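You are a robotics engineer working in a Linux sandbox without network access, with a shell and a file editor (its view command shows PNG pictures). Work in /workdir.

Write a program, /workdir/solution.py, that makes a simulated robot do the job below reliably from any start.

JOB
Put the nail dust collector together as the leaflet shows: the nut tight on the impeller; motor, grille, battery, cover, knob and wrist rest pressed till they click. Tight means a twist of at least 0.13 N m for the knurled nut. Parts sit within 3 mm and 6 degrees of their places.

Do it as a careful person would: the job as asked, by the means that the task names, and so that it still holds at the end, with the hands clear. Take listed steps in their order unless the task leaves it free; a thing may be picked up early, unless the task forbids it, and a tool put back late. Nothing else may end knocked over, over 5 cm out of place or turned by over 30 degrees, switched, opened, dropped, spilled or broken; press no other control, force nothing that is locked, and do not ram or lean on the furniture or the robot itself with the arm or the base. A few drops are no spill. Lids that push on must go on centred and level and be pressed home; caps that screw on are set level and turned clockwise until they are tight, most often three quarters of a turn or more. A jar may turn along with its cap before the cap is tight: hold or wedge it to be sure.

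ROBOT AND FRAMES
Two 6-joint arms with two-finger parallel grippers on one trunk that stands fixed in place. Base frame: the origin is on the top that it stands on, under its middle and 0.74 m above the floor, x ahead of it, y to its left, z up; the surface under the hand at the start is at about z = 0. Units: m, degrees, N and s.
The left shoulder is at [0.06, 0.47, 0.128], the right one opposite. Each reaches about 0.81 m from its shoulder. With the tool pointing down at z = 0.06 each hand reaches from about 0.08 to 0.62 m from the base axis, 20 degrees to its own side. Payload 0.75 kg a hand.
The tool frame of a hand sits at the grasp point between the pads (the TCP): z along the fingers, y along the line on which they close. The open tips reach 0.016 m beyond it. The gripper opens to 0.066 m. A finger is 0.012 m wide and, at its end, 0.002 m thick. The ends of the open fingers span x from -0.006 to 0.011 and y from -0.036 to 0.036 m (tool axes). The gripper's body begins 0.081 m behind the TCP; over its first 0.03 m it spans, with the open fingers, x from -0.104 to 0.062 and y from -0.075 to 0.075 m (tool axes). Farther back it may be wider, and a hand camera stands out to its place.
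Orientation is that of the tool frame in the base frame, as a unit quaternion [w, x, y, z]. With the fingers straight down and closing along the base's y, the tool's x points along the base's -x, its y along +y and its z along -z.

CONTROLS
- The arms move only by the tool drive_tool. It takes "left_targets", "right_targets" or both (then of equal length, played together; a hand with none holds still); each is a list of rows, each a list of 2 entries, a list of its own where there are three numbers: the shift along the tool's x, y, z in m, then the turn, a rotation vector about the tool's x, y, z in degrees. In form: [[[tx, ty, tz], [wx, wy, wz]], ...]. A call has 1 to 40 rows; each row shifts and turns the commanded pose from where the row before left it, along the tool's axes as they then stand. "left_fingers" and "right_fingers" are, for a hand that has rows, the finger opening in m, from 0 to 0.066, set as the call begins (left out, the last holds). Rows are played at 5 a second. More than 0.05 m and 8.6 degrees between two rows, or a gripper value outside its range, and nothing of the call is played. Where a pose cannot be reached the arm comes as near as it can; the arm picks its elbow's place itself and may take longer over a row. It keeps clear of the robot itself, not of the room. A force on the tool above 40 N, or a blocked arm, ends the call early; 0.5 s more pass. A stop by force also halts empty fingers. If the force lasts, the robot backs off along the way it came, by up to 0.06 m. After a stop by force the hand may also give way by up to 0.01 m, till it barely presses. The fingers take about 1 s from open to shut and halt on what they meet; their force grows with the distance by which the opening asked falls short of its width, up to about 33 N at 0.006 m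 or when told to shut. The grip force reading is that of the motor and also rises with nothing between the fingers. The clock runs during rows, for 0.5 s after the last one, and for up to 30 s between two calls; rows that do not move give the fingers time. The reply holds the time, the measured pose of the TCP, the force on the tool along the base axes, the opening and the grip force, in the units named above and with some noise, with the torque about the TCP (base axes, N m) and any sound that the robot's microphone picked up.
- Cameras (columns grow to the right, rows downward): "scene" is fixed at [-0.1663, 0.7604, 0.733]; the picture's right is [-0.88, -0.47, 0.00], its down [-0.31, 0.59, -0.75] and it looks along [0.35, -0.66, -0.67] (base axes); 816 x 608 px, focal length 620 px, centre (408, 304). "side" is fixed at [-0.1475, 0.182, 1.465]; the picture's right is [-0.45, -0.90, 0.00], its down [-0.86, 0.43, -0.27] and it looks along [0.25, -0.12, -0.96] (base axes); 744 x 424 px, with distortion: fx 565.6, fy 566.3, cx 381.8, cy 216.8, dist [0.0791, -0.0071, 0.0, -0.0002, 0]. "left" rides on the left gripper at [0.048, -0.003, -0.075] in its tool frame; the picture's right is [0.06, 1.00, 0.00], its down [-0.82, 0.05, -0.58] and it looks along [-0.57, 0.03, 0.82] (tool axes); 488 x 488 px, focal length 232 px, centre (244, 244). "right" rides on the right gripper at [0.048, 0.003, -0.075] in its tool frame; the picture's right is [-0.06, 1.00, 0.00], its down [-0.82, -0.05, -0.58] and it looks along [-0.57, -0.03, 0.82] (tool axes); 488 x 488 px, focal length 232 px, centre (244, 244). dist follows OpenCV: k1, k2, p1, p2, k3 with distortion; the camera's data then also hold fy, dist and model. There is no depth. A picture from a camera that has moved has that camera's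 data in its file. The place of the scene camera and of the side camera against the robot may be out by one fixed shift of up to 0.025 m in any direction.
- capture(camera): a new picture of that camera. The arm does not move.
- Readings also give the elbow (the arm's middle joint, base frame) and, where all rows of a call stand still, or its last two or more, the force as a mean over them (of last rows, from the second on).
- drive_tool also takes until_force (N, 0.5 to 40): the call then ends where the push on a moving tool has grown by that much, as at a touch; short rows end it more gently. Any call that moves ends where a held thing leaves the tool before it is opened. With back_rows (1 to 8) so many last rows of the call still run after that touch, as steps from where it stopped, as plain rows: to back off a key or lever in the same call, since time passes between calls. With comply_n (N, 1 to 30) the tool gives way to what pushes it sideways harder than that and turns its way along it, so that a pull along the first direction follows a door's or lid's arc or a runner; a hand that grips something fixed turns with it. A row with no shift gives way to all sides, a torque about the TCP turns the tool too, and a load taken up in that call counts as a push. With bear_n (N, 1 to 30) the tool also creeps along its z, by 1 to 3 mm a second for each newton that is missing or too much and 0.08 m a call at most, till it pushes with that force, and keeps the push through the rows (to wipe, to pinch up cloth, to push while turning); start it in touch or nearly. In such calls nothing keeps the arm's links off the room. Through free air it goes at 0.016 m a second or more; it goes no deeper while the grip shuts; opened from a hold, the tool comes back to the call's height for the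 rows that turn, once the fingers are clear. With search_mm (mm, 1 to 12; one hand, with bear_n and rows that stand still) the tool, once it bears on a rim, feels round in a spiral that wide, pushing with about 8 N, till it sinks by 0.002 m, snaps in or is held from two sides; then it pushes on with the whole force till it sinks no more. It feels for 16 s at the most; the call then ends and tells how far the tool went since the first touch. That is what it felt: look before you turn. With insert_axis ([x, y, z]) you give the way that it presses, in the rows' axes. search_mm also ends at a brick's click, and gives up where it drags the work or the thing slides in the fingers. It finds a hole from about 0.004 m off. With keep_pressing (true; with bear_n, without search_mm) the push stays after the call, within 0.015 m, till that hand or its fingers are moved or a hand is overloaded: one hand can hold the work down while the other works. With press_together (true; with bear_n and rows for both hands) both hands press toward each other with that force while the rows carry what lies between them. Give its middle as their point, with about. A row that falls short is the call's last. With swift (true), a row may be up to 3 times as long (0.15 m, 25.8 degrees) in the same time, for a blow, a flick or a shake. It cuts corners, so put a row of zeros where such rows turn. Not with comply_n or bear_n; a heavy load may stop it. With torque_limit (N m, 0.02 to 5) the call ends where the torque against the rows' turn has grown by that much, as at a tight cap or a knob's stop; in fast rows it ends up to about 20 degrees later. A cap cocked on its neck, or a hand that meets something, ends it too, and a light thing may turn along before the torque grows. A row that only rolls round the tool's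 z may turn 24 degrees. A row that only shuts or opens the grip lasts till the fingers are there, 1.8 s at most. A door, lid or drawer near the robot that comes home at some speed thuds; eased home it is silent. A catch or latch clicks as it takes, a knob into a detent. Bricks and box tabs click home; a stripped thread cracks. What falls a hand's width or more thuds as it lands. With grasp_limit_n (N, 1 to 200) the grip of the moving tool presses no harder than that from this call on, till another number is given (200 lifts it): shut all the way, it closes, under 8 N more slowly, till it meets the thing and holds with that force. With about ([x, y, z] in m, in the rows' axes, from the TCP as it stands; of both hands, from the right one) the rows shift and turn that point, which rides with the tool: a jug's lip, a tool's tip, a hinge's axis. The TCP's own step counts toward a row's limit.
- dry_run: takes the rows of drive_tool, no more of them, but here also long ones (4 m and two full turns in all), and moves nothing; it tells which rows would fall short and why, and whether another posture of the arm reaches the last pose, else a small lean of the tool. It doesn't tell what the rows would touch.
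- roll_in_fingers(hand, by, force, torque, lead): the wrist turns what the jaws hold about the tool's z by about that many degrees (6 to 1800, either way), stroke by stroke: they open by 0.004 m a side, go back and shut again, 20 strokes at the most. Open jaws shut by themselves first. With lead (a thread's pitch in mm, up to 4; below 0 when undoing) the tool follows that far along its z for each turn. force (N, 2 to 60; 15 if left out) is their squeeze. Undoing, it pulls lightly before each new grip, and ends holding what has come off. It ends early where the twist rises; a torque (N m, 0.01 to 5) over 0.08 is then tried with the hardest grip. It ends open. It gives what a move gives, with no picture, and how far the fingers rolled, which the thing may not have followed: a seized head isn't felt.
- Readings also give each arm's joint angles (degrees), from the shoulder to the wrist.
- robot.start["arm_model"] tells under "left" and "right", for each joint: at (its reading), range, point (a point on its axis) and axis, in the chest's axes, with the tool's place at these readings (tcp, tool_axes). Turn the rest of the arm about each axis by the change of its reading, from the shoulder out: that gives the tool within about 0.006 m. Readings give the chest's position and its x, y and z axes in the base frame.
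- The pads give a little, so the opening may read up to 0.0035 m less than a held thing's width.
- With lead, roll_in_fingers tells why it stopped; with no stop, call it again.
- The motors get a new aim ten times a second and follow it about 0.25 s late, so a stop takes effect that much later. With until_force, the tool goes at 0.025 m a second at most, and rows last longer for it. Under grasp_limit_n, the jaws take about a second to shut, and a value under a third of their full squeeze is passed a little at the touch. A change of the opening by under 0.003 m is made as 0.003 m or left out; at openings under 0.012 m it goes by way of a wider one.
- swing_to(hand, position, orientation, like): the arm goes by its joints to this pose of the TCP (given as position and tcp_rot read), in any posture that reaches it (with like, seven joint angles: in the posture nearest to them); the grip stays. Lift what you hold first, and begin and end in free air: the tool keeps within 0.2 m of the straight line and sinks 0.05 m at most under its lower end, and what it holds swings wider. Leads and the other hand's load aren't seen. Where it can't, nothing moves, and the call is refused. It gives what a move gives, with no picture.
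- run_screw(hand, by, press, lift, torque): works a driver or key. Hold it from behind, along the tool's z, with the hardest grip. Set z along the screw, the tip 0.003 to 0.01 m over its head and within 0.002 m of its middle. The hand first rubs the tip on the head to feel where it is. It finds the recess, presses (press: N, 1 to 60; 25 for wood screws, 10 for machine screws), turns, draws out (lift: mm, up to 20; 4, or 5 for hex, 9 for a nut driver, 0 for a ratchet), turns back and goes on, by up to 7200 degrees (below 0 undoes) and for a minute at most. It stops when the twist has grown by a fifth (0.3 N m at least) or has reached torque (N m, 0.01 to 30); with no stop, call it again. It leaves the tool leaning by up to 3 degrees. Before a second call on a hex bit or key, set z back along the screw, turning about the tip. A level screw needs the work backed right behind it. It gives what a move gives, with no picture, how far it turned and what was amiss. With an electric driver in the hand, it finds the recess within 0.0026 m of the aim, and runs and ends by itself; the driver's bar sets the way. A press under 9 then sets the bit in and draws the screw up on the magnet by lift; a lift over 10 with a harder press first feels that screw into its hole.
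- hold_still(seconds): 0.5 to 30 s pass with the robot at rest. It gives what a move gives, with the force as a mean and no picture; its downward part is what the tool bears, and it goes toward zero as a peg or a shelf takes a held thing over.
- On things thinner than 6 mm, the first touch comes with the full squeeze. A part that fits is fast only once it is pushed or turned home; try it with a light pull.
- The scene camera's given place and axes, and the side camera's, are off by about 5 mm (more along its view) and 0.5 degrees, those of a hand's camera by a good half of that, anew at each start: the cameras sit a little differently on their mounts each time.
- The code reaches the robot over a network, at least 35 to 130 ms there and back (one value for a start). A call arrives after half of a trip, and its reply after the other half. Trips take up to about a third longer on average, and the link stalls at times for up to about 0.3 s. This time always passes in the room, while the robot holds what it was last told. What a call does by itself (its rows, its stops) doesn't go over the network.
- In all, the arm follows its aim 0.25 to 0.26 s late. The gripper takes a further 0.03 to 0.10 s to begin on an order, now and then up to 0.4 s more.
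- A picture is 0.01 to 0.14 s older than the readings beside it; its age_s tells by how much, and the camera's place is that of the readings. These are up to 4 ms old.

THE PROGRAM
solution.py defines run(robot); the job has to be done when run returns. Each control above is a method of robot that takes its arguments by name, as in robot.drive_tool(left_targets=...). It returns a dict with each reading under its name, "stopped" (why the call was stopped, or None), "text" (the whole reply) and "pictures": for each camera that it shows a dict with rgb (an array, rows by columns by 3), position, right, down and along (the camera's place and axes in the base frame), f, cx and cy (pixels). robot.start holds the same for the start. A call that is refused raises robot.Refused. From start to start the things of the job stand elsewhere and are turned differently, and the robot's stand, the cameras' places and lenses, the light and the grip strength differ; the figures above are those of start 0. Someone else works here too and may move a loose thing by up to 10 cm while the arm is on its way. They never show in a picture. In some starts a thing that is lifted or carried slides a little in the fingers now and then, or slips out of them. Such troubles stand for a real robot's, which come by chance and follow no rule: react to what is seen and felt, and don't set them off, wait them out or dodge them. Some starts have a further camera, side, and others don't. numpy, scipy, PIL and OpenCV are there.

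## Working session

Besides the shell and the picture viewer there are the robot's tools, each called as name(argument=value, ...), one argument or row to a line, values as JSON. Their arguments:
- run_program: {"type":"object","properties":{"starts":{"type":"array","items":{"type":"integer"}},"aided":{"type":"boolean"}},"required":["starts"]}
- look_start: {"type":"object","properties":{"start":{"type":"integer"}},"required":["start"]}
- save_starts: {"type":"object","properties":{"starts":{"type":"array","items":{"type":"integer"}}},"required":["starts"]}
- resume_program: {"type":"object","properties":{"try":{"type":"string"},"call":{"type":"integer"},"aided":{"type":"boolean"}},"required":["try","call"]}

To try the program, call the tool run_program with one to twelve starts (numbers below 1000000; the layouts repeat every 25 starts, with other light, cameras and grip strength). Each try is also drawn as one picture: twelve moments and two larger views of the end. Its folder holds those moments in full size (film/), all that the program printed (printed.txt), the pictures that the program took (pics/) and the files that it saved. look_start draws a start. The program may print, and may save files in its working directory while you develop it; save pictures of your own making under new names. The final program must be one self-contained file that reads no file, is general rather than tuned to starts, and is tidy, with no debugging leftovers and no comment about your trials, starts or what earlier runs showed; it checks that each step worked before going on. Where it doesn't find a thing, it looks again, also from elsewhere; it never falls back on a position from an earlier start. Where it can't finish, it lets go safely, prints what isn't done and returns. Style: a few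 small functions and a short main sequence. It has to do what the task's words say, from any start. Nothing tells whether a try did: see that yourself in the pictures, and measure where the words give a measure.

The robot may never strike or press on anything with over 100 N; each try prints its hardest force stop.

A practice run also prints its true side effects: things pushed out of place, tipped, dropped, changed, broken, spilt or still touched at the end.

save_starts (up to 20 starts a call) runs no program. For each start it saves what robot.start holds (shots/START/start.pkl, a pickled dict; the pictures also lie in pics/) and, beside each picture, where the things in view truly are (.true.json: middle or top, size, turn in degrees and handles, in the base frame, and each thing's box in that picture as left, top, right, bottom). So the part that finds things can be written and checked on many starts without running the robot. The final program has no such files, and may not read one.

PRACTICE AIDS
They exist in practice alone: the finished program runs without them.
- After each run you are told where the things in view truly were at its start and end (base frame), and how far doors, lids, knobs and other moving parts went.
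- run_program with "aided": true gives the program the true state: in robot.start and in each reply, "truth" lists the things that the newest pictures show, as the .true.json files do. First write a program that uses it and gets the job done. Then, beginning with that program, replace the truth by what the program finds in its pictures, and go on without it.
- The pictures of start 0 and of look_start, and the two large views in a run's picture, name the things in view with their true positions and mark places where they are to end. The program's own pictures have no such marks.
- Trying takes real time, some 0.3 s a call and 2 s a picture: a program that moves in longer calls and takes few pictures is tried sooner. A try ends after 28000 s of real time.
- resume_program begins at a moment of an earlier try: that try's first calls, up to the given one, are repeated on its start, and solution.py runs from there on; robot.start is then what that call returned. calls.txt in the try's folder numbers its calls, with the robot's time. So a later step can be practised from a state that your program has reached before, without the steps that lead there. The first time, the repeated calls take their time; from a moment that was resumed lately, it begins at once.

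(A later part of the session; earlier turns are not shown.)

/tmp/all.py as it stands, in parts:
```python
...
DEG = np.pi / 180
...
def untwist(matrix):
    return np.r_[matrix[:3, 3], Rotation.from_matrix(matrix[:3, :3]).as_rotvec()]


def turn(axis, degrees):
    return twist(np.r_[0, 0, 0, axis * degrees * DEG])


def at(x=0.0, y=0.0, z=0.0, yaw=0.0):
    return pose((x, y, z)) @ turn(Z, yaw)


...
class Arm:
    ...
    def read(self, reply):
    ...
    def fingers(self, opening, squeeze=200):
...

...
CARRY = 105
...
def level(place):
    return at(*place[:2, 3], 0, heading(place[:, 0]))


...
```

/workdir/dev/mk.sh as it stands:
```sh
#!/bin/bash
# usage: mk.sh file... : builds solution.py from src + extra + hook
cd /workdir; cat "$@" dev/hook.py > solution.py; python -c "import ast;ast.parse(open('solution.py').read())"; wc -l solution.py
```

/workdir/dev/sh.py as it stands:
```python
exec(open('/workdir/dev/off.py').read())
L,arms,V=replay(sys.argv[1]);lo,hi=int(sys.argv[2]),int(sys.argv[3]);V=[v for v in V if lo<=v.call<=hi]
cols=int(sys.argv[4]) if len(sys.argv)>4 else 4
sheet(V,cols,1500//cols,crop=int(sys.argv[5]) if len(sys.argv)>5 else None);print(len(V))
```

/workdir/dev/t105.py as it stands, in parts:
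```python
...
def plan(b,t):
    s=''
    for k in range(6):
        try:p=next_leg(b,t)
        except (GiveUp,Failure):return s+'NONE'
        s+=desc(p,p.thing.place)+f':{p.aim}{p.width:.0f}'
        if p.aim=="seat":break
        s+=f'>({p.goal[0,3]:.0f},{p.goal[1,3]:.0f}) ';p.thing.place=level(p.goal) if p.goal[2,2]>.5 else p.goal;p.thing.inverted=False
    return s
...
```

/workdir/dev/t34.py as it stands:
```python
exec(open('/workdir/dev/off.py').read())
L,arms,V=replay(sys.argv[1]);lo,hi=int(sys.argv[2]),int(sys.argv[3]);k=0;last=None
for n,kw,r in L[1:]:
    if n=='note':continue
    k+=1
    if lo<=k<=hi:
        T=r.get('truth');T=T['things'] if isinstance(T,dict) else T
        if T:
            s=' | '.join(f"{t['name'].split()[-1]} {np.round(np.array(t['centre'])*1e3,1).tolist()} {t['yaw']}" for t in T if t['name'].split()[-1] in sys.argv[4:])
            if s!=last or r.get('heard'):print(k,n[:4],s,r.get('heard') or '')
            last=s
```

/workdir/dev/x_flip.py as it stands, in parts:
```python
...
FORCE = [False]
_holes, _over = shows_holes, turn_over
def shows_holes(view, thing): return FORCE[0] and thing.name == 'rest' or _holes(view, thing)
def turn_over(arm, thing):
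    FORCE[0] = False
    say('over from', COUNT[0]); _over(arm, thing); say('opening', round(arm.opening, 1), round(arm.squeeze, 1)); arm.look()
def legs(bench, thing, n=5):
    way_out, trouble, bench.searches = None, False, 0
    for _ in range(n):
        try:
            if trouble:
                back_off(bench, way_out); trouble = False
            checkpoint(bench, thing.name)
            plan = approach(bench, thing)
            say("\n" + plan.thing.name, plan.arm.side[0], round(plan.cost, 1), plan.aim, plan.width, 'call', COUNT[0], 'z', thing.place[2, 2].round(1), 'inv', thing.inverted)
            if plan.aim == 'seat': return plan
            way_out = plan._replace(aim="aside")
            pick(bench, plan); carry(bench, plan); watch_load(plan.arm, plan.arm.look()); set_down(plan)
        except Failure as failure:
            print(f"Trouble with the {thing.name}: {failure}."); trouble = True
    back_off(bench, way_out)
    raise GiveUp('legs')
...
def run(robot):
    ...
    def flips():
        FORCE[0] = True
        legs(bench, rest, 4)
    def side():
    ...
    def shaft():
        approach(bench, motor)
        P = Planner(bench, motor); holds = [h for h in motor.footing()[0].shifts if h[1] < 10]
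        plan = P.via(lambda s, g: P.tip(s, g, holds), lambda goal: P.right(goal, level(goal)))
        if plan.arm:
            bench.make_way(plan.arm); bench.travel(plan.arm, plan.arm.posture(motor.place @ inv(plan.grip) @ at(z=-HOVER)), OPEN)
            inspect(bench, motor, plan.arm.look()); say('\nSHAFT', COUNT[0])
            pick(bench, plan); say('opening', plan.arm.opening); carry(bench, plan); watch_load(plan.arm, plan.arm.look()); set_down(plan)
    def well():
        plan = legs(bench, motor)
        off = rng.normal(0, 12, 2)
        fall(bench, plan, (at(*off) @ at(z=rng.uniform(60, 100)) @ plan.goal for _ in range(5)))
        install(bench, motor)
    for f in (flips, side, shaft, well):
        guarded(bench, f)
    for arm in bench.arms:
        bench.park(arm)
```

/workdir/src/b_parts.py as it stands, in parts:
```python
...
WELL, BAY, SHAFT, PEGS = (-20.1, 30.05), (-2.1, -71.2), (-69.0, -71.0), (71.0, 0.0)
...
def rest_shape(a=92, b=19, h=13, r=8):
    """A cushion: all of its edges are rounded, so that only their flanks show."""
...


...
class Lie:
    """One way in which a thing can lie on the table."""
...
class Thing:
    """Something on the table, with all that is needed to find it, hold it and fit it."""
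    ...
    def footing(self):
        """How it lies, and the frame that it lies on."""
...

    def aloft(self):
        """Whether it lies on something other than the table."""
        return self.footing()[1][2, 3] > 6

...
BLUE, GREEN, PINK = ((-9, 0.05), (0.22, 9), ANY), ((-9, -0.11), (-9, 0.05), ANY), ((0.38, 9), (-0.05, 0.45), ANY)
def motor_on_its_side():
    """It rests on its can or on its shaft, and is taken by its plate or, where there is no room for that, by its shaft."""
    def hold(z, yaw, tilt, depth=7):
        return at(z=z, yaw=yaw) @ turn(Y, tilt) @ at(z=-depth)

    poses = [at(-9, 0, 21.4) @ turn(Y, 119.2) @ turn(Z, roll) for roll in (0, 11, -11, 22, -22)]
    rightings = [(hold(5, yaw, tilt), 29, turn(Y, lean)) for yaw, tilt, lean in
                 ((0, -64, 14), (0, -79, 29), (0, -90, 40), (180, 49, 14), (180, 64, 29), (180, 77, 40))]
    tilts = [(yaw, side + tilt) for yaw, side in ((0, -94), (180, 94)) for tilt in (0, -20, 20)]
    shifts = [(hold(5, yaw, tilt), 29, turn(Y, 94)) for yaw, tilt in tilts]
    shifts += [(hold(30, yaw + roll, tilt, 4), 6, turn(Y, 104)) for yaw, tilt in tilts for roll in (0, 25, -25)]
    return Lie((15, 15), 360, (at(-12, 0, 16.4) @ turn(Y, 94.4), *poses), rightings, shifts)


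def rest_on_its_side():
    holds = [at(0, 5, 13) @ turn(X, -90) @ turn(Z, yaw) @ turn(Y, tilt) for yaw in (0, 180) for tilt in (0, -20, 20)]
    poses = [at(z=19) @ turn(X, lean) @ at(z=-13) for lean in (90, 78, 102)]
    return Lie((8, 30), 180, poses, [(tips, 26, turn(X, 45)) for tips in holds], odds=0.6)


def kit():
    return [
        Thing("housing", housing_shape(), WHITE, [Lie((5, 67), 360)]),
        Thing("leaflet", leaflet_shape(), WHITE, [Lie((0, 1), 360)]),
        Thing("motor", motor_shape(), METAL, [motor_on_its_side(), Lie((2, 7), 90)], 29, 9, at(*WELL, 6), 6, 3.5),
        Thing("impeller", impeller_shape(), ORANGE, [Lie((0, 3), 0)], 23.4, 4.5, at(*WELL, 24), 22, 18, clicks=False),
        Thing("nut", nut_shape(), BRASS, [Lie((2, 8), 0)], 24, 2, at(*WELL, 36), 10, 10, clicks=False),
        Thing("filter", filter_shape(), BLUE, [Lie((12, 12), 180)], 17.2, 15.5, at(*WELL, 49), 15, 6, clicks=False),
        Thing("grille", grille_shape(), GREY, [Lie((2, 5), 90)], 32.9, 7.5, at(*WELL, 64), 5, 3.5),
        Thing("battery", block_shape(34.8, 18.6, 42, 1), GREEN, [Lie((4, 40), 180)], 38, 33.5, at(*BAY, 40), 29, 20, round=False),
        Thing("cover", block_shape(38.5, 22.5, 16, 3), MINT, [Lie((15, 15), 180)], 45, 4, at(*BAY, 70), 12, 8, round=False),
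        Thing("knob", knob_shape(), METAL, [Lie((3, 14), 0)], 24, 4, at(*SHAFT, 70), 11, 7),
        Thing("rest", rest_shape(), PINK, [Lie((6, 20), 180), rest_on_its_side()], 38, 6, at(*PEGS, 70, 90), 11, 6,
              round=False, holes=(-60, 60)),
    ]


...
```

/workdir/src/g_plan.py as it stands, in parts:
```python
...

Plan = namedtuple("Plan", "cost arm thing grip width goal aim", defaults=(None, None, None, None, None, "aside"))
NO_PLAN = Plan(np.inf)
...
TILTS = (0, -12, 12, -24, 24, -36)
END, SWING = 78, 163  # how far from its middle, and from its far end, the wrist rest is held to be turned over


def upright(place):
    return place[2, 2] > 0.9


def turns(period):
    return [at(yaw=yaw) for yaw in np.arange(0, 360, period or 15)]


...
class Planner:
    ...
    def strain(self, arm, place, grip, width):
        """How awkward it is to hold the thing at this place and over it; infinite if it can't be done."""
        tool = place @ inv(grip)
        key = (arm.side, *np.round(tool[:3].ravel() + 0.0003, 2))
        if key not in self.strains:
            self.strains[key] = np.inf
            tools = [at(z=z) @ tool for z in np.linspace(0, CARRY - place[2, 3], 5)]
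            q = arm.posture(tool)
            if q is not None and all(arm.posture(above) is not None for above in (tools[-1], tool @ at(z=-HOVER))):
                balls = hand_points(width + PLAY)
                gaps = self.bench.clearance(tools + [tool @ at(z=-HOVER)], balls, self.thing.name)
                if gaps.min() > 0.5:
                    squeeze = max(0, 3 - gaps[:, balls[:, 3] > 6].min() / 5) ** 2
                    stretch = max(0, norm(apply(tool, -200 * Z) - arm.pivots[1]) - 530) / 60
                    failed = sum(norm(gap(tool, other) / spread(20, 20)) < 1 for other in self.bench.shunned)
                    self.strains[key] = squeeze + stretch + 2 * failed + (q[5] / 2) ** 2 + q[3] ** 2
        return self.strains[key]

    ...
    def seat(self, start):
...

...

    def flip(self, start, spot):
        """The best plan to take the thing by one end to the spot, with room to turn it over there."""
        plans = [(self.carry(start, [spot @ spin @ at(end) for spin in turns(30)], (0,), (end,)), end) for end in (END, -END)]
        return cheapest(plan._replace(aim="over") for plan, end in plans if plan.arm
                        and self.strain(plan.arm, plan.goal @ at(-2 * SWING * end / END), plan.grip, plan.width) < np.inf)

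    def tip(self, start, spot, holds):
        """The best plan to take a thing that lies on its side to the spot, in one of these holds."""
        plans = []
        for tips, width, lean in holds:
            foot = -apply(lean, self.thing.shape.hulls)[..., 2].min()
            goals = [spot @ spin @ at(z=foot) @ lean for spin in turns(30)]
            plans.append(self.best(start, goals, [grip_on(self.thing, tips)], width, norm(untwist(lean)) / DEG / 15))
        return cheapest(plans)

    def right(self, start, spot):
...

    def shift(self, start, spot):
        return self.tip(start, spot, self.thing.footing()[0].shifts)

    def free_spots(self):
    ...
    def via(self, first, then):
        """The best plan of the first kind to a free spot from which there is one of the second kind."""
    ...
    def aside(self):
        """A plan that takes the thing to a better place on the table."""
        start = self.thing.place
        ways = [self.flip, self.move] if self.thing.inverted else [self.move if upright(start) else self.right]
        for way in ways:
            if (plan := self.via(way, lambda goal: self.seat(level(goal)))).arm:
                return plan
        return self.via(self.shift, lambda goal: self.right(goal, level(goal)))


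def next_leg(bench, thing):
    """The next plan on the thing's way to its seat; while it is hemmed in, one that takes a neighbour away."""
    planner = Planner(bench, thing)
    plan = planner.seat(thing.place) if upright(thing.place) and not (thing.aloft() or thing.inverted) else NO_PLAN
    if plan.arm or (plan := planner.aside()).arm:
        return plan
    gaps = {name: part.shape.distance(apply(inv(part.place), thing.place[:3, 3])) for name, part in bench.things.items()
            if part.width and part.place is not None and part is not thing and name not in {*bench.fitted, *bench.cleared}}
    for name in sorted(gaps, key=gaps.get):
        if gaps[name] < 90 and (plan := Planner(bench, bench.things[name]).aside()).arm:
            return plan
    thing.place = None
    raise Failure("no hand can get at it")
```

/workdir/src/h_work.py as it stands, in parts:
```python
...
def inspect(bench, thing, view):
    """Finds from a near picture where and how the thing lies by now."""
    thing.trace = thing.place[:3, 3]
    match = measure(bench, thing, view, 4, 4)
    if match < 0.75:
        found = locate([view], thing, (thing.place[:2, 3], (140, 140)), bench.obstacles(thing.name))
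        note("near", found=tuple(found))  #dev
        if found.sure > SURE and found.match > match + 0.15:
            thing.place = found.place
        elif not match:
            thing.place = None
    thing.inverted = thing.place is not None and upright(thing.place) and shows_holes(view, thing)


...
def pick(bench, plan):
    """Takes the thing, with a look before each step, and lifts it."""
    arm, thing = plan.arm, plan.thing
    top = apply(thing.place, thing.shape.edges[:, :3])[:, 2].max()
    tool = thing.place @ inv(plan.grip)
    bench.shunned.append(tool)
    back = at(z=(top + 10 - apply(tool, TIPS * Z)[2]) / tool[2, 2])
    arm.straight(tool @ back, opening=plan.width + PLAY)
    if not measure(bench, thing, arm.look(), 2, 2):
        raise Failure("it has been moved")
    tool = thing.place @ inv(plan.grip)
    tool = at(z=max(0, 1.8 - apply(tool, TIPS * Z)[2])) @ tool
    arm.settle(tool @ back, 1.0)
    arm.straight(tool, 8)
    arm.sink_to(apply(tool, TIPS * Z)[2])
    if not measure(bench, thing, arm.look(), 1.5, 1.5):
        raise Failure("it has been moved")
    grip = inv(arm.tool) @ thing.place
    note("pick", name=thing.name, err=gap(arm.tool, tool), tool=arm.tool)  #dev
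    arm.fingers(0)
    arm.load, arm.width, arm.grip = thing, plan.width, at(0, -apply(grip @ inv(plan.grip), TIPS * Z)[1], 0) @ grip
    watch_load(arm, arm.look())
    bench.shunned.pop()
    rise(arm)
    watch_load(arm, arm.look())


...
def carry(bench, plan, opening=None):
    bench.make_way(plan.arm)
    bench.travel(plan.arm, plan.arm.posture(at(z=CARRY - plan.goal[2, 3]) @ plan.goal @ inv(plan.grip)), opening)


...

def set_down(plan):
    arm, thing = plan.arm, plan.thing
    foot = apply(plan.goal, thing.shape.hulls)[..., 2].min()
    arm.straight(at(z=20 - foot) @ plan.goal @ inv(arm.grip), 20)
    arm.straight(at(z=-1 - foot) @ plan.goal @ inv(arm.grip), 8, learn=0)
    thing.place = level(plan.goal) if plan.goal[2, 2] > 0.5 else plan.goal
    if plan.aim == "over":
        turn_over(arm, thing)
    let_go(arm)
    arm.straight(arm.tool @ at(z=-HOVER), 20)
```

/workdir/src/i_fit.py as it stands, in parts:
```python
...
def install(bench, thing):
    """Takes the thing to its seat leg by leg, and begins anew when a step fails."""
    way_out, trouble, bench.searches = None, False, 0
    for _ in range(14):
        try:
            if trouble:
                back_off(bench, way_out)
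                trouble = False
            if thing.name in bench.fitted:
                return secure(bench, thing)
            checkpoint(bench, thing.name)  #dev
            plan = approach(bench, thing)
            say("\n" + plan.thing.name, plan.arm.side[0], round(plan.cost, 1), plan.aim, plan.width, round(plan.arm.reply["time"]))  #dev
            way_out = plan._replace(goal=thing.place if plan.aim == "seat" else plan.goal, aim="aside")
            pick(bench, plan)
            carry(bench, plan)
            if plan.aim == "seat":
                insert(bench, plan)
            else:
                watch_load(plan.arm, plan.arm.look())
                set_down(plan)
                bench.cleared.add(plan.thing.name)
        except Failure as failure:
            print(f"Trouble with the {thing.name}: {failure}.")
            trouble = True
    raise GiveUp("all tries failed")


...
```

```bash
cd /workdir; python dev/calls.py 030_start5 125 141; python dev/calls.py 030_start13 123 141;  python dev/t34.py 030_start13 120 145 rest; python dev/sh.py 030_start13 123 141 4
```

```text
    measure rest m0.95 [ 298.7 -395.7   12.9] [-1.2 -0.6 -0.4] [-0. -0.  0.] 
126 r 11 3.0s tips [ 312.4 -391.4   38.2] z [-13.1  18.2] q5 8 F [0.0, -0.5, 3.2] T 0.0 o 36.0 0.0 right_fingers=0.036 grasp_limit_n=200  
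    measure rest m0.95 [ 298.8 -395.2   14.5] [0.2 0.5 1.6] [-0.  -0.   0.2] 
128 r 8 2.5s tips [ 309.7 -391.1   39. ] z [-13.8  18.3] q5 8 F [1.2, 1.2, -1.2] T -0.02 o 36.0 0.0  
129 r 8 2.2s tips [ 306.2 -385.2   22.1] z [-13.4  18.5] q5 7 F [0.2, -1.3, 3.2] T 0.0 o 36.0 0.2  
    measure rest m0.84 [ 298.5 -395.    14.5] [-0.3  0.2  0.1] [-0.  -0.1 -0. ] 
    pick {'name': 'rest', 'err': array([-0.42,  0.12, -0.85, -0.01,  0.  ,  0.01])}
131 r 6 2.4s tips [ 306.2 -384.    21.9] z [-13.4  18.2] q5 7 F [1.3, -2.1, 4.5] T 0.12 o 25.2 32.6 right_fingers=0.0 grasp_limit_n=200  
    load rest m0.87 [ 0.3  0.1 -0. ] [-0.  -0.   0.5]
133 r 12 3.1s tips [ 303.5 -386.   109.8] z [-13.5  17.9] q5 14 F [1.2, 0.7, -4.5] T 0.01 o 25.2 32.9  
    load rest m0.80 [-1.2 -0.   0.2] [-0.   0.4  0.1]
135 r 19 4.5s tips [ 313.  -369.8  117.5] z [-42.5   1.4] q5 -60 F [-6.0, -2.0, -1.3] T -0.08 o 25.2 33.3  
    load rest m0.98 [ 0.   0.1 -0.3] [ 0.   0.  -0.1]
137 r 9 2.5s tips [ 312.9 -369.    46.6] z [-42.8   2.5] q5 -64 F [0.7, 1.3, 2.8] T -0.04 o 25.2 32.9  
138 r 8 2.2s tips [ 310.  -369.5   24. ] z [-43.3   2.5] q5 -65 F [-1.0, 0.2, 2.2] T -0.08 o 25.2 33.0  
139 r 3 1.4s tips [ 310.1 -370.1   23.1] z [-43.1   2.4] q5 -65 F [2.3, 0.6, 1.3] T -0.06 o 37.1 0.0 right_fingers=0.037 grasp_limit_n=200  
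140 r 10 2.5s tips [ 376.1 -373.9   80.7] z [-43.4   2.3] q5 -63 F [-6.8, -1.3, 1.0] T 0.0 o 37.1 0.1  
141 r 13 3.4s tips [ 306.6 -388.5   97.3] z [ 6.1 10.8] q5 -60 F [4.4, 0.9, 0.2] T 0.07 o 66.1 0.0 right_fingers=0.066 grasp_limit_n=200  
    measure rest m0.93 [ 385.4 -354.1   19.2] [-2.7 -2.  -1. ] [ 0. -0. -0.] 
124 r 12 3.2s tips [ 404.3 -363.7   37.5] z [-22.5   0.1] q5 -20 F [2.7, 1.0, 1.6] T -0.03 o 35.9 0.1 right_fingers=0.036 grasp_limit_n=200  
    measure rest m0.88 [ 386.1 -354.    20.8] [0.7 0.1 1.6] [ 0.  -0.1  0. ] 
126 r 8 2.5s tips [ 401.4 -365.3   39. ] z [-22.4   0.2] q5 -19 F [1.0, 1.0, 2.5] T 0.01 o 35.9 0.1  
127 r 8 2.2s tips [ 393.3 -364.1   21.3] z [-22.7   0.5] q5 -19 F [1.0, 0.2, 1.6] T -0.02 o 35.9 0.0  
    measure rest m0.72 [ 387.1 -355.4   18.2] [ 1.  -1.3 -2.6] [-10.2  -5.6  -0.1] 
    pick {'name': 'rest', 'err': array([ 1.43, -0.58,  0.89, -0.  , -0.  , -0.  ])}
129 r 6 2.3s tips [ 393.1 -364.    21. ] z [-22.7   0.4] q5 -20 F [-0.5, -0.2, 4.3] T -0.08 o 25.2 33.1 right_fingers=0.0 grasp_limit_n=200  
    load rest m0.64 [ 0.5 -1.  -0.3] [-0.7 -0.1 -0.2]
131 r 11 2.9s tips [ 391.8 -364.4  103.7] z [-23.3   0.2] q5 -18 F [0.6, 0.0, -3.5] T -0.01 o 25.2 33.1  
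    load rest m0.69 [-0.9  0.1  0.1] [-0.2  0.3 -0.1]
133 r 17 4.2s tips [ 365.9 -455.6  120.2] z [-35.7 -22.8] q5 51 F [-6.5, -1.1, -0.9] T 0.06 o 25.2 32.4  
    load rest m0.84 [-0.1 -0.2  0. ] [ 0.  -0.1  0.1]
135 r 9 2.6s tips [ 363.  -454.    42.7] z [-31.8 -16.6] q5 49 F [1.4, -0.3, 1.1] T -0.01 o 25.2 33.4  
136 r 8 2.2s tips [ 362.1 -454.7   22.3] z [-31.9 -16.5] q5 50 F [1.2, -0.1, 1.2] T 0.04 o 25.2 33.2  
137 r 3 1.3s tips [ 361.7 -455.5   22.4] z [-32.  -16.2] q5 49 F [0.5, 0.3, 1.3] T 0.07 o 37.2 0.1 right_fingers=0.037 grasp_limit_n=200  
138 r 10 2.6s tips [ 410.3 -431.2   92.1] z [-32.4 -16.1] q5 48 F [-8.1, -2.3, -0.4] T -0.01 o 37.2 0.0  
139 r 11 2.9s tips [ 367.1 -450.4   97.3] z [-0.2  0. ] q5 34 F [5.8, 1.0, 0.9] T -0.02 o 65.9 0.1 right_fingers=0.066 grasp_limit_n=200  
    measure rest m0.51 [ 365.3 -457.6    0.7] [ 0.3 -7.6  0.7] [-0.  -0.   0.4] 
    near {'found': (array([[  -0.87,   -0.49,    0.  ,  367.77],
       [   0.49,   -0.87,    0.  , -459.07],
       [   0.  ,    0.  ,    1.  ,    0.79],
       [   0.  ,    0.  ,    0.  ,    1.  ]]), np.float64(0.5243169345481387), np.float64(0.22976118355362227))}
141 r 18 16.4s tips [ 316.7 -306.4   86.2] z [-17.1 -23.4] q5 -13 F [-4.1, -2.9, -1.1] T -0.03 o 65.9 0.1 right_fingers=0.066 grasp_limit_n=200  
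120 driv rest [404.0, -360.0, 19.0] 30.0 
129 driv rest [403.0, -359.0, 19.0] 30.0 
131 driv rest [402.0, -360.0, 101.0] 30.0 
133 driv rest [376.0, -455.0, 118.0] -30.0 
135 driv rest [373.0, -453.0, 41.0] -29.0 
136 driv rest [373.0, -453.0, 21.0] -29.0 
137 driv rest [372.0, -455.0, 20.0] -29.0 
7
```

View /workdir/dev/m.png

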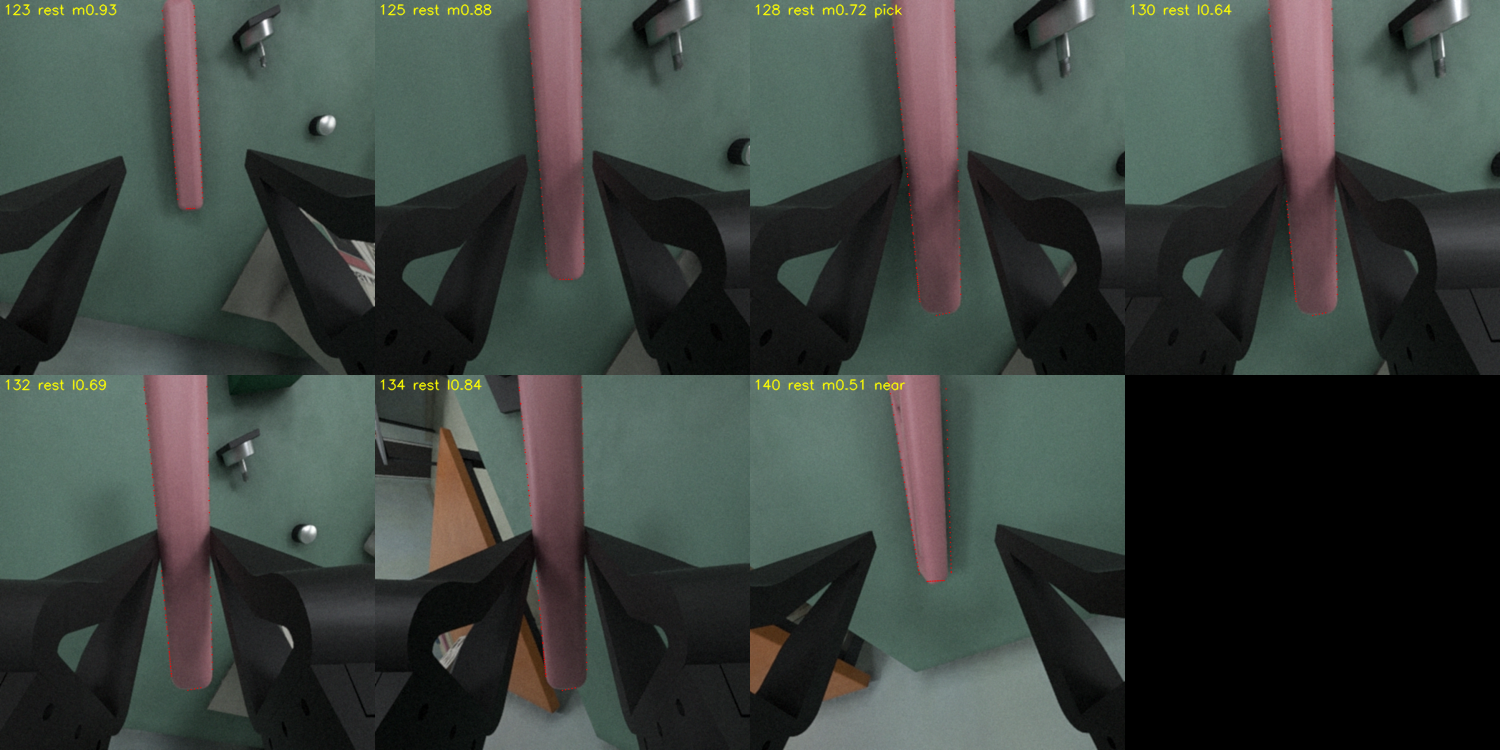

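```bash
cd /workdir; rm -rf src_030; cp -r src src_030; python - <<'E'
def sub(f,a,b):
    s=open(f).read();assert s.count(a)==1,(f,a,s.count(a));open(f,'w').write(s.replace(a,b))
B,G,H,I='src/b_parts.py','src/g_plan.py','src/h_work.py','src/i_fit.py'
sub(B,'''    tilts = [(yaw, side + tilt) for yaw, side in ((0, -94), (180, 94)) for tilt in (0, -20, 20)]
    shifts = [(hold(5, yaw, tilt), 29, turn(Y, 94)) for yaw, tilt in tilts]
    shifts += [(hold(30, yaw + roll, tilt, 4), 6, turn(Y, 104)) for yaw, tilt in tilts for roll in (0, 25, -25)]
''','''    shifts = [(hold(5, yaw, side + tilt), 29, turn(Y, 94)) for yaw, side in ((0, -94), (180, 94)) for tilt in (0, -20, 20)]
    shifts += [(hold(30, roll, tilt - 94, 4), 6, turn(Y, 104)) for tilt in (0, -20, 20) for roll in (0, 25, -25)]
''')
sub(B,'''def rest_on_its_side():
    holds = [at(0, 5, 13) @ turn(X, -90) @ turn(Z, yaw) @ turn(Y, tilt) for yaw in (0, 180) for tilt in (0, -20, 20)]
    poses = [at(z=19) @ turn(X, lean) @ at(z=-13) for lean in (90, 78, 102)]
    return Lie((8, 30), 180, poses, [(tips, 26, turn(X, 45)) for tips in holds], odds=0.6)
''','''def rest_lies():
    """Flat, whence it is turned over by standing it on its far end, or on its side."""
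    hands = [turn(Z, yaw) @ turn(Y, tilt) for yaw in (0, 180) for tilt in (0, -20, 20)]
    flips = [(at(-72 * end, 0, 10) @ turn(Y, -tilt * end) @ turn(Z, yaw), 38, at(-80 * end) @ turn(Y, 108 * end))
             for end in (1, -1) for yaw in (0, 180) for tilt in (54, 45)]
    flat = Lie((6, 20), 180, rightings=flips, shifts=[(at(z=8) @ hand, 38, at()) for hand in hands])
    poses = [at(z=19.5) @ turn(X, lean) @ at(z=-13) for lean in (90, 65, 115)]
    rolls = [(at(0, 8, 13) @ turn(X, -90) @ hand, 26, turn(X, 32)) for hand in hands]
    return [flat, Lie((8, 30), 180, poses, rolls, odds=0.6)]
''')
sub(B,'''        Thing("rest", rest_shape(), PINK, [Lie((6, 20), 180), rest_on_its_side()], 38, 6, at(*PEGS, 70, 90), 11, 6,
              round=False, holes=(-60, 60)),
''','''        Thing("rest", rest_shape(), PINK, rest_lies(), 38, 6, at(*PEGS, 70, 90), 11, 6, round=False, holes=(-60, 60)),
''')
sub(G,'''defaults=(None, None, None, None, None, "aside"))''','''defaults=(None, None, None, None, None, "stand"))''')
sub(G,'''END, SWING = 78, 163  # how far from its middle, and from its far end, the wrist rest is held to be turned over
''','')
sub(G,'''def turns(period):''','''def lift_over(place):
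    return max(CARRY - place[2, 3], 35)


def turns(period):''')
sub(G,'np.linspace(0, CARRY - place[2, 3], 5)','np.linspace(0, lift_over(place), 5)')
s=open(G).read();i=s.index('    def flip(');j=s.index('    def tip(');open(G,'w').write(s[:i]+s[j:])
sub(G,'''"""The best plan to take a thing that lies on its side to the spot, in one of these holds."""''','''"""The best plan to take a thing that does not stand upright to the spot, in one of these holds."""''')
sub(G,'norm(untwist(lean)) / DEG / 15','norm(untwist(lean)[3:]) / DEG / 15')
sub(G,'''self.thing.footing()[0].shifts)
''','''self.thing.footing()[0].shifts)._replace(aim="shift")
''')
sub(G,'''        start = self.thing.place
        ways = [self.flip, self.move] if self.thing.inverted else [self.move if upright(start) else self.right]
        for way in ways:
            if (plan := self.via(way, lambda goal: self.seat(level(goal)))).arm:
                return plan
        return self.via(self.shift, lambda goal: self.right(goal, level(goal)))
''','''        upright = self.thing.upright()
        plan = self.via(self.move if upright else self.right, lambda goal: self.seat(level(goal)))
        return plan if plan.arm or upright else self.via(self.shift, lambda goal: self.right(goal, level(goal)))
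''')
sub(G,'''def upright(place):
    return place[2, 2] > 0.9


''','')
sub(G,'if upright(thing.place) and not (thing.aloft() or thing.inverted) else','if thing.upright() and not thing.aloft() else')
sub(B,'''    def aloft(self):''','''    def upright(self):
        return self.place[2, 2] > 0.9 and not self.inverted

    def aloft(self):''')
sub(H,'''    thing.inverted = thing.place is not None and upright(thing.place) and shows_holes(view, thing)
''','''    if thing.place is not None and thing.upright():
        thing.inverted = shows_holes(view, thing)
''')
sub(H,'''    arm.fingers(0)
    arm.load, arm.width''','''    arm.fingers(0)
    thing.inverted = False
    arm.load, arm.width''')
sub(H,'at(z=CARRY - plan.goal[2, 3]) @ plan.goal','at(z=lift_over(plan.goal)) @ plan.goal')
s=open(H).read();i=s.index('def turn_over(');j=s.index('def set_down(');open(H,'w').write(s[:i]+s[j:])
sub(H,'''    thing.place = level(plan.goal) if plan.goal[2, 2] > 0.5 else plan.goal
    if plan.aim == "over":
        turn_over(arm, thing)
''','''    thing.place = plan.goal if plan.aim == "shift" else level(plan.goal)
''')
sub(I,'''plan._replace(goal=thing.place if plan.aim == "seat" else plan.goal, aim="aside")''','''plan._replace(goal=thing.place) if plan.aim == "seat" else plan''')
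X='dev/x_flip.py'
s=open(X).read();i=s.index('_holes, _over');j=s.index('def legs(');open(X,'w').write(s[:i]+s[j:])
sub(X,'way_out = plan._replace(aim="aside")','way_out = plan')
sub(X,'''        FORCE[0] = True
        legs(bench, rest, 4)''','''        rest.inverted = True
        legs(bench, rest, 5)''')
sub(X,'(flips, side, shaft, well)','(flips, side, side)')
sub(X,"lambda s, g: P.tip(s, g, holds)","lambda s, g: P.tip(s, g, holds)._replace(aim='shift')")
for f in ('t9','t85','t89','t105'):
    s=open(f'dev/{f}.py').read();open(f'dev/{f}.py','w').write(s.replace("level(p.goal) if p.goal[2,2]>.5 else p.goal","p.goal if p.aim=='shift' else level(p.goal)").replace("p.thing.inverted=False","p.thing.inverted&=p.aim=='shift'"))
E
grep -n "upright(" src/*.py; export OMP_NUM_THREADS=1 OPENBLAS_NUM_THREADS=1; (timeout 500 python dev/t105.py 0 24 > /tmp/p1.txt 2>&1 &) ; timeout 500 python dev/t105.py 1 24 > /tmp/p2.txt 2>&1; sleep 10; cat /tmp/p1.txt /tmp/p2.txt | sort -k2,2
```

```text
src/b_parts.py:107:    def upright(self):
src/g_plan.py:114:        upright = self.thing.upright()
src/g_plan.py:122:    plan = planner.seat(thing.place) if thing.upright() and not thing.aloft() else NO_PLAN
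src/h_work.py:103:    if thing.place is not None and thing.upright():
11 inv [ 130. -192.] -18 res-r9.6/t20:shift38>(265,-375) res-r10.1/t63:stand38>(265,-455) res-r0.9/t0:seat38 10s
15 inv [145. -88.] 108 res-r11.4/t20:shift38>(315,-425) res-r10.0/t63:stand38>(275,-356) res-r0.7/t0:seat38 9s
19 inv [-184. -100.] 114 res-r9.5/t20:shift38>(-10,-250) res-r10.0/t63:stand38>(70,-250) res-r0.7/t0:seat38 7s
19 inv [-211.   46.] -126 res-l12.0/t63:stand38>(50,-219) res-r0.2/t0:seat38 2s
21 inv [-142. -234.] 6 res-r12.3/t63:stand38>(35,-175) res-r2.7/t12:seat38 2s
22 inv [  92. -197.] -174 res-r14.0/t63:stand38>(430,-294) res-r2.4/t12:seat38 2s
22 inv [ -15. -201.] -24 res-r12.1/t63:stand38>(330,-294) res-r2.5/t12:seat38 2s
24 inv [-164. -180.] 26 res-r13.0/t63:stand38>(60,-200) res-r2.6/t12:seat38 3s
3 inv [-200.  114.] 145 res-l11.0/t63:stand38>(159,240) res-l0.6/t0:seat38 2s
7 inv [-160. -105.] 150 res-r12.8/t63:stand38>(159,-240) res-r0.6/t0:seat38 2s
8 inv [-190.  136.] 145 res-l12.4/t63:stand38>(-15,175) res-l1.9/t12:seat38 2s
9 inv [ 105. -160.] 45 res-r9.3/t20:shift38>(240,-325) res-r11.9/t63:stand38>(171,-285) res-r2.6/t12:seat38 8s
1 side [  -4. -237.] -104 res-r3.1/t58:stand26>(265,-275) res-r0.2/t0:seat38 3s
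12 side [-114.  -75.] -62 NONE 0s
12 side [-141.   98.] 45 res-l7.5/t60:stand26>(90,150) res-l1.8/t12:seat38 2s
15 side [  86. -241.] -51 res-r4.1/t58:stand26>(390,-325) res-r0.1/t0:seat38 2s
19 side [ -41. -216.] 147 res-r3.4/t58:stand26>(265,-325) res-r0.2/t0:seat38 3s
2 side [-213. -153.] -3 res-r5.0/t58:stand26>(65,-175) res-r1.1/t12:seat38 5s
20 side [  19. -189.] 143 res-r3.5/t58:stand26>(265,-275) res-r0.2/t0:seat38 3s
20 side [-224. -176.] -82 res-r3.5/t58:stand26>(40,-225) res-r0.2/t0:seat38 2s
22 side [ 138. -115.] -161 res-r5.0/t58:stand26>(390,-225) res-r1.7/t12:seat38 1s
22 side [-227. -211.] 32 res-r5.1/t58:stand26>(90,-200) res-r1.6/t12:seat38 3s
6 side [-190.   61.] 98 res-l5.1/t58:stand26>(90,175) res-l1.6/t12:seat38 3s
7 side [ -13. -248.] 155 res-r3.3/t58:stand26>(290,-325) res-r0.2/t0:seat38 3s
12 wall [ -92. -123.] -34 mot-r13.8/t27:shift6>(240,-200) mot-r9.7/t50:stand29>(240,-200) mot-r4.9/t12:seat29 20s
12 wall [-137.  -17.] 170 mot-l12.4/t20:shift29>(140,0) mot-r9.9/t35:stand29>(140,0) mot-l4.4/t0:seat29 27s
12 wall [116.  47.] 63 NONE 2s
13 wall [ 30. 123.] 168 fil-l0.0/t0:stand17>(165,225) fil-l0.0/t0:stand17>(165,225) fil-l0.0/t0:stand17>(165,225) fil-l0.0/t0:stand17>(165,225) fil-l0.0/t0:stand17>(165,225) fil-l0.0/t0:stand17>(165,225)  12s
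15 wall [-38. 144.] 78 mot-l10.7/t20:shift29>(315,100) mot-l9.2/t50:stand29>(315,100) mot-l5.3/t12:seat29 17s
18 wall [-112.  139.] 112 mot-l10.3/t50:stand29>(290,125) mot-l4.5/t0:seat29 15s
24 wall [ 76. 124.] -172 mot-l11.3/t27:shift6>(365,250) mot-l8.3/t50:stand29>(365,250) mot-l4.4/t0:seat29 19s
4 wall [-50. 110.] -96 mot-l12.5/t35:stand29>(115,250) mot-l4.4/t0:seat29 16s
4 wall [108. -50.] 131 mot-r14.7/t30:shift6>(315,-25) mot-r9.9/t37:stand29>(315,-75) mot-r5.1/t0:seat29 17s
5 wall [-109. -119.] 178 mot-r13.6/t20:shift29>(140,-125) mot-r7.9/t35:stand29>(115,-125) mot-r4.9/t12:seat29 21s
6 wall [109.  89.] 139 mot-l12.3/t27:shift6>(315,225) mot-l8.9/t35:stand29>(315,225) mot-l4.5/t0:seat29 13s
9 wall [  91. -145.] -84 mot-r14.3/t50:stand29>(290,-250) mot-r5.0/t12:seat29 11s
0 well [-12.  56.] 68 mot-r12.2/t35:stand29>(115,-50) mot-r5.0/t0:seat29 16s
0 well [-15.  19.] 170 mot-r15.2/t37:stand29>(115,-100) mot-r4.9/t0:seat29 16s
0 well [-41.  21.] -114 mot-r13.6/t50:stand29>(115,-200) mot-r4.5/t0:seat29 21s
0 well [-8.  8.] -39 mot-r13.2/t35:stand29>(115,-100) mot-r4.9/t0:seat29 19s
10 well [-42.  37.] -157 mot-r13.8/t50:stand29>(140,-125) mot-r4.4/t0:seat29 15s
14 well [-17.  15.] -89 mot-l11.1/t35:stand29>(290,275) mot-l4.4/t0:seat29 16s
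14 well [-25.  25.] 42 mot-l13.7/t50:stand29>(290,275) mot-l4.4/t0:seat29 17s
14 well [-3. 27.] 75 mot-l13.3/t50:stand29>(290,275) mot-l4.4/t0:seat29 12s
17 well [-24.  22.] -90 mot-l11.6/t35:stand29>(140,-100) mot-r4.4/t0:seat29 21s
18 well [-15.   9.] -85 mot-l10.7/t35:stand29>(290,125) mot-l4.5/t0:seat29 17s
18 well [-30.  13.] -146 mot-l12.9/t35:stand29>(315,125) mot-l4.5/t0:seat29 25s
20 well [-17.  23.] -47 mot-r13.5/t50:stand29>(90,-100) mot-r4.4/t0:seat29 19s
```

```bash
cd /workdir; dev/mk.sh src/[a-i]*.py dev/x_flip.py
```

```text
1766 solution.py
```

run_program(
  starts=[1,4,7,11,15,22],
  aided=true,
)

```text
start 1: the program ran to its end; ended at 660 s after 275 calls; force stops 0; side effects: none; picture: runs/031_start1/film.png
truly, at the start (base frame, m): fan impeller middle [0.399, 0.176, 0.006], turned 173.0 degrees; pleated filter middle [0.229, 0.186, 0.013], turned 11.0 degrees; fan motor middle [0.167, -0.239, 0.015], turned 165.0 degrees; knurled nut middle [0.444, 0.002, 0.005], turned 162.0 degrees; intake grille middle [0.355, 0.364, 0.009], turned -15.0 degrees; battery pack middle [0.083, -0.184, 0.021], turned 95.0 degrees; battery cover middle [0.299, -0.226, 0.008], turned -80.0 degrees; fan knob middle [0.116, -0.352, 0.008], turned 61.0 degrees; wrist rest middle [0.448, -0.341, 0.013], turned 53.0 degrees; dust collector housing middle [0.26, -0.05, 0.041], turned -90.0 degrees; dust collector leaflet middle [0.592, 0.015, 0.133], turned -96.0 degrees
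truly, at the end (base frame, m): fan impeller middle [0.399, 0.176, 0.006], turned 173.0 degrees; pleated filter middle [0.229, 0.186, 0.013], turned 11.0 degrees; fan motor middle [0.167, -0.239, 0.015], turned 165.0 degrees; knurled nut middle [0.444, 0.002, 0.005], turned 162.0 degrees; intake grille middle [0.355, 0.364, 0.009], turned -15.0 degrees; battery pack middle [0.083, -0.184, 0.021], turned 95.0 degrees; battery cover middle [0.299, -0.226, 0.008], turned -80.0 degrees; fan knob middle [0.116, -0.352, 0.008], turned 61.0 degrees; wrist rest middle [0.305, -0.372, 0.013], turned -177.0 degrees

rest r 11.5 stand 38 call 52 z 1.0 inv True; 
rest r 10.4 stand 38 call 74 z 1.0 inv True; Trouble with the rest: it lies askew in the fingers.

rest r 0.5 seat 38 call 95 z 1.0 inv False; 
DROP 108 [415. -350.  88.]; 
SEARCH; 
rest r 9.4 shift 38 call 142 z 1.0 inv True; 
rest r 9.8 stand 38 call 161 z 1.0 inv True; 
rest r 0.4 seat 38 call 180 z 1.0 inv False; 
DROP 196 [290. -375.  88.]; 
SEARCH; 
rest r 9.5 shift 38 call 230 z 1.0 inv True; Trouble with the rest: it slipped out of the fingers.

SEARCH; 
rest r 0.1 seat 38 call 274 z 1.0 inv False; 
calls 275 time 660 cpu 193 MB 367

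start 4: the program ran to its end; ended at 725 s after 311 calls; force stops 0; side effects: none; picture: runs/031_start4/film.png
truly, at the start (base frame, m): fan impeller middle [0.226, 0.255, 0.006], turned -94.0 degrees; pleated filter middle [-0.036, 0.271, 0.013], turned -37.0 degrees; fan motor middle [0.093, -0.333, 0.015], turned 89.0 degrees; knurled nut middle [0.082, -0.102, 0.005], turned 161.0 degrees; intake grille middle [0.256, 0.433, 0.009], turned 25.0 degrees; battery pack middle [0.006, -0.273, 0.021], turned -72.0 degrees; battery cover middle [0.187, -0.216, 0.008], turned 5.0 degrees; fan knob middle [-0.094, -0.042, 0.008], turned 54.0 degrees; wrist rest middle [0.375, -0.237, 0.013], turned -173.0 degrees; dust collector housing middle [0.16, 0.05, 0.041], turned -90.0 degrees; dust collector leaflet middle [0.496, 0.127, 0.133], turned -94.0 degrees
truly, at the end (base frame, m): fan impeller middle [0.226, 0.255, 0.006], turned -94.0 degrees; pleated filter middle [-0.036, 0.271, 0.013], turned -37.0 degrees; fan motor middle [0.093, -0.333, 0.015], turned 89.0 degrees; knurled nut middle [0.082, -0.102, 0.005], turned 161.0 degrees; intake grille middle [0.256, 0.433, 0.009], turned 25.0 degrees; battery pack middle [0.006, -0.273, 0.021], turned -72.0 degrees; battery cover middle [0.187, -0.216, 0.008], turned 5.0 degrees; fan knob middle [-0.094, -0.042, 0.008], turned 54.0 degrees; wrist rest middle [0.285, -0.345, 0.013], turned 120.0 degrees; dust collector leaflet middle [0.496, 0.127, 0.133], turned -94.0 degrees

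rest r 13.7 stand 38 call 50 z 1.0 inv True; Trouble with the rest: it lies askew in the fingers.

rest r 11.8 stand 38 call 69 z 1.0 inv True; Trouble with the rest: it lies askew in the fingers.

rest r 1.8 seat 38 call 89 z 1.0 inv False; 
DROP 102 [365. -200.  88.]; 
SEARCH; 
rest r 4.6 stand 26 call 139 z -0.0 inv False; 
rest r 9.2 shift 38 call 158 z 1.0 inv True; 
rest r 11.2 stand 38 call 177 z 1.0 inv True; 
rest r 2.0 seat 38 call 198 z 1.0 inv False; 
DROP 210 [265. -375.  88.]; 
SEARCH; 
rest r 4.1 stand 26 call 250 z -0.0 inv False; 
rest r 9.2 shift 38 call 269 z 1.0 inv True; 
rest r 11.1 stand 38 call 288 z 1.0 inv True; 
rest r 2.0 seat 38 call 310 z 1.0 inv False; 
calls 311 time 725 cpu 195 MB 369

start 7: the program ran to its end; ended at 159 s after 61 calls; force stops 0; side effects: collector cushion is still touched; picture: runs/031_start7/film.png
truly, at the start (base frame, m): fan impeller middle [0.446, 0.09, 0.006], turned -85.0 degrees; pleated filter middle [0.14, 0.102, 0.013], turned 96.0 degrees; fan motor middle [0.467, -0.178, 0.015], turned -38.0 degrees; knurled nut middle [0.442, -0.439, 0.005], turned 48.0 degrees; intake grille middle [0.302, 0.328, 0.009], turned 73.0 degrees; battery pack middle [0.308, -0.515, 0.021], turned 174.0 degrees; battery cover middle [0.061, -0.258, 0.008], turned 87.0 degrees; fan knob middle [0.137, -0.324, 0.008], turned 179.0 degrees; wrist rest middle [0.31, -0.337, 0.013], turned 17.0 degrees; dust collector housing middle [0.31, -0.1, 0.041], turned -90.0 degrees; dust collector leaflet middle [0.627, -0.163, 0.133], turned -93.0 degrees
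truly, at the end (base frame, m): fan impeller middle [0.446, 0.09, 0.006], turned -85.0 degrees; pleated filter middle [0.14, 0.102, 0.013], turned 96.0 degrees; fan motor middle [0.467, -0.178, 0.015], turned -38.0 degrees; knurled nut middle [0.442, -0.439, 0.005], turned 48.0 degrees; intake grille middle [0.302, 0.328, 0.009], turned 73.0 degrees; battery pack middle [0.308, -0.515, 0.021], turned 174.0 degrees; battery cover middle [0.061, -0.258, 0.008], turned 87.0 degrees; fan knob middle [0.137, -0.324, 0.008], turned 179.0 degrees; wrist rest middle [0.308, -0.339, 0.114], turned 16.0 degrees; dust collector housing middle [0.31, -0.1, 0.041], turned -90.0 degrees; dust collector leaflet middle [0.627, -0.163, 0.133], turned -93.0 degrees

rest r inf shift 38 call 50 z 1.0 inv True;   File "solution.py", line 1730, in run
  File "solution.py", line 1694, in guarded
  File "solution.py", line 1710, in flips
  File "solution.py", line 1675, in legs
  File "solution.py", line 1383, in carry
  File "solution.py", line 998, in travel
  File "solution.py", line 984, in raised
TypeError: unsupported operand type(s) for +: 'NoneType' and 'float'

calls 61 time 159 cpu 70 MB 360

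start 11: the program ran to its end; ended at 767 s after 308 calls; force stops 0; side effects: none; picture: runs/031_start11/film.png
truly, at the start (base frame, m): fan impeller middle [0.337, 0.238, 0.006], turned 49.0 degrees; pleated filter middle [0.085, 0.253, 0.013], turned 135.0 degrees; fan motor middle [0.32, -0.366, 0.015], turned 26.0 degrees; knurled nut middle [0.147, -0.276, 0.005], turned 122.0 degrees; intake grille middle [0.322, 0.434, 0.009], turned -67.0 degrees; battery pack middle [0.076, -0.223, 0.021], turned 72.0 degrees; battery cover middle [0.168, -0.353, 0.008], turned -144.0 degrees; fan knob middle [0.403, -0.06, 0.008], turned -163.0 degrees; wrist rest middle [0.29, -0.226, 0.013], turned 102.0 degrees; dust collector housing middle [0.21, 0.0, 0.041], turned -90.0 degrees; dust collector leaflet middle [0.554, 0.028, 0.133], turned -90.0 degrees
truly, at the end (base frame, m): fan impeller middle [0.337, 0.238, 0.006], turned 49.0 degrees; pleated filter middle [0.085, 0.253, 0.013], turned 135.0 degrees; fan motor middle [0.32, -0.366, 0.015], turned 26.0 degrees; knurled nut middle [0.147, -0.276, 0.005], turned 122.0 degrees; intake grille middle [0.322, 0.434, 0.009], turned -67.0 degrees; battery pack middle [0.076, -0.223, 0.021], turned 72.0 degrees; battery cover middle [0.168, -0.353, 0.008], turned -144.0 degrees; fan knob middle [0.403, -0.06, 0.008], turned -163.0 degrees; wrist rest middle [0.426, -0.442, 0.013], turned 2.0 degrees

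rest r 11.6 stand 38 call 50 z 1.0 inv True; 
rest r 10.3 stand 38 call 68 z 1.0 inv True; 
rest r 0.7 seat 38 call 87 z 1.0 inv False; 
DROP 99 [265. -225.  88.]; 
SEARCH; 
rest r 6.7 stand 26 call 134 z 0.4 inv False; 
rest r 12.5 stand 38 call 153 z 1.0 inv True; Trouble with the rest: it lies askew in the fingers.

rest r 0.7 seat 38 call 174 z 1.0 inv False; 
DROP 189 [315. -225.  88.]; 
SEARCH; 
rest r 3.8 stand 26 call 224 z -0.0 inv False; Trouble with the rest: no hand can get at it.

SEARCH; Trouble with the rest: no hand can get at it.

SEARCH; Trouble with the rest: no hand can get at it.
Not done: (legs).

calls 308 time 767 cpu 220 MB 363

start 15: the program ran to its end; ended at 343 s after 139 calls; force stops 0; side effects: none; picture: runs/031_start15/film.png
truly, at the start (base frame, m): fan impeller middle [0.439, 0.107, 0.006], turned -115.0 degrees; pleated filter middle [0.157, 0.141, 0.013], turned 105.0 degrees; fan motor middle [0.058, -0.169, 0.015], turned 153.0 degrees; knurled nut middle [0.463, -0.112, 0.005], turned -174.0 degrees; intake grille middle [0.459, 0.307, 0.009], turned -170.0 degrees; battery pack middle [0.187, -0.348, 0.021], turned 41.0 degrees; battery cover middle [0.427, -0.323, 0.008], turned -43.0 degrees; fan knob middle [0.338, -0.304, 0.008], turned -1.0 degrees; wrist rest middle [0.257, -0.471, 0.013], turned -20.0 degrees; dust collector housing middle [0.31, -0.1, 0.041], turned -90.0 degrees; dust collector leaflet middle [0.627, -0.142, 0.133], turned -90.0 degrees
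truly, at the end (base frame, m): fan impeller middle [0.439, 0.107, 0.006], turned -115.0 degrees; pleated filter middle [0.157, 0.141, 0.013], turned 105.0 degrees; fan motor middle [0.058, -0.169, 0.015], turned 153.0 degrees; knurled nut middle [0.463, -0.112, 0.005], turned -174.0 degrees; intake grille middle [0.459, 0.307, 0.009], turned -170.0 degrees; battery pack middle [0.187, -0.348, 0.021], turned 41.0 degrees; battery cover middle [0.427, -0.323, 0.008], turned -43.0 degrees; fan knob middle [0.338, -0.304, 0.008], turned -1.0 degrees; wrist rest middle [0.322, -0.421, 0.019], turned 179.0 degrees; dust collector housing middle [0.31, -0.1, 0.041], turned -90.0 degrees

rest r 9.8 stand 38 call 51 z 1.0 inv True; 
rest r 10.4 stand 38 call 71 z 1.0 inv True; Trouble with the rest: it lies askew in the fingers.

rest r 0.4 seat 38 call 89 z 1.0 inv False; 
DROP 102 [315. -450.  88.]; 
SEARCH; 
rest r 0.1 seat 38 call 134 z 1.0 inv False; 
calls 139 time 343 cpu 108 MB 367

start 22: the program ran to its end; ended at 503 s after 204 calls; force stops 0; side effects: none; picture: runs/031_start22/film.png
truly, at the start (base frame, m): fan impeller middle [0.475, 0.231, 0.006], turned -108.0 degrees; pleated filter middle [0.193, 0.212, 0.013], turned 69.0 degrees; fan motor middle [0.096, -0.216, 0.015], turned 48.0 degrees; knurled nut middle [0.394, -0.19, 0.005], turned 148.0 degrees; intake grille middle [0.263, 0.453, 0.009], turned -24.0 degrees; battery pack middle [0.503, -0.186, 0.021], turned -118.0 degrees; battery cover middle [0.242, -0.206, 0.008], turned -65.0 degrees; fan knob middle [0.326, -0.148, 0.008], turned -38.0 degrees; wrist rest middle [0.298, -0.37, 0.013], turned 110.0 degrees; dust collector housing middle [0.31, 0.0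, 0.041], turned -90.0 degrees; dust collector leaflet middle [0.661, 0.033, 0.133], turned -89.0 degrees
truly, at the end (base frame, m): fan impeller middle [0.475, 0.231, 0.006], turned -108.0 degrees; pleated filter middle [0.193, 0.212, 0.013], turned 69.0 degrees; fan motor middle [0.096, -0.216, 0.015], turned 48.0 degrees; knurled nut middle [0.394, -0.19, 0.005], turned 148.0 degrees; intake grille middle [0.263, 0.453, 0.009], turned -24.0 degrees; battery pack middle [0.503, -0.186, 0.021], turned -118.0 degrees; battery cover middle [0.242, -0.206, 0.008], turned -65.0 degrees; fan knob middle [0.326, -0.148, 0.008], turned -38.0 degrees; wrist rest middle [0.334, -0.309, 0.013], turned -179.0 degrees

rest r 12.1 stand 38 call 52 z 1.0 inv True; 
rest r 12.0 stand 38 call 71 z 1.0 inv True; 
rest r 2.6 seat 38 call 90 z 1.0 inv False; 
DROP 103 [290. -350.  88.]; 
SEARCH; 
rest r 11.8 stand 38 call 137 z 1.0 inv True; 
rest r 2.6 seat 38 call 158 z 1.0 inv False; 
DROP 171 [340. -325.  88.]; 
SEARCH; 
rest r 1.8 seat 38 call 203 z 1.0 inv False; 
calls 204 time 503 cpu 150 MB 365
```

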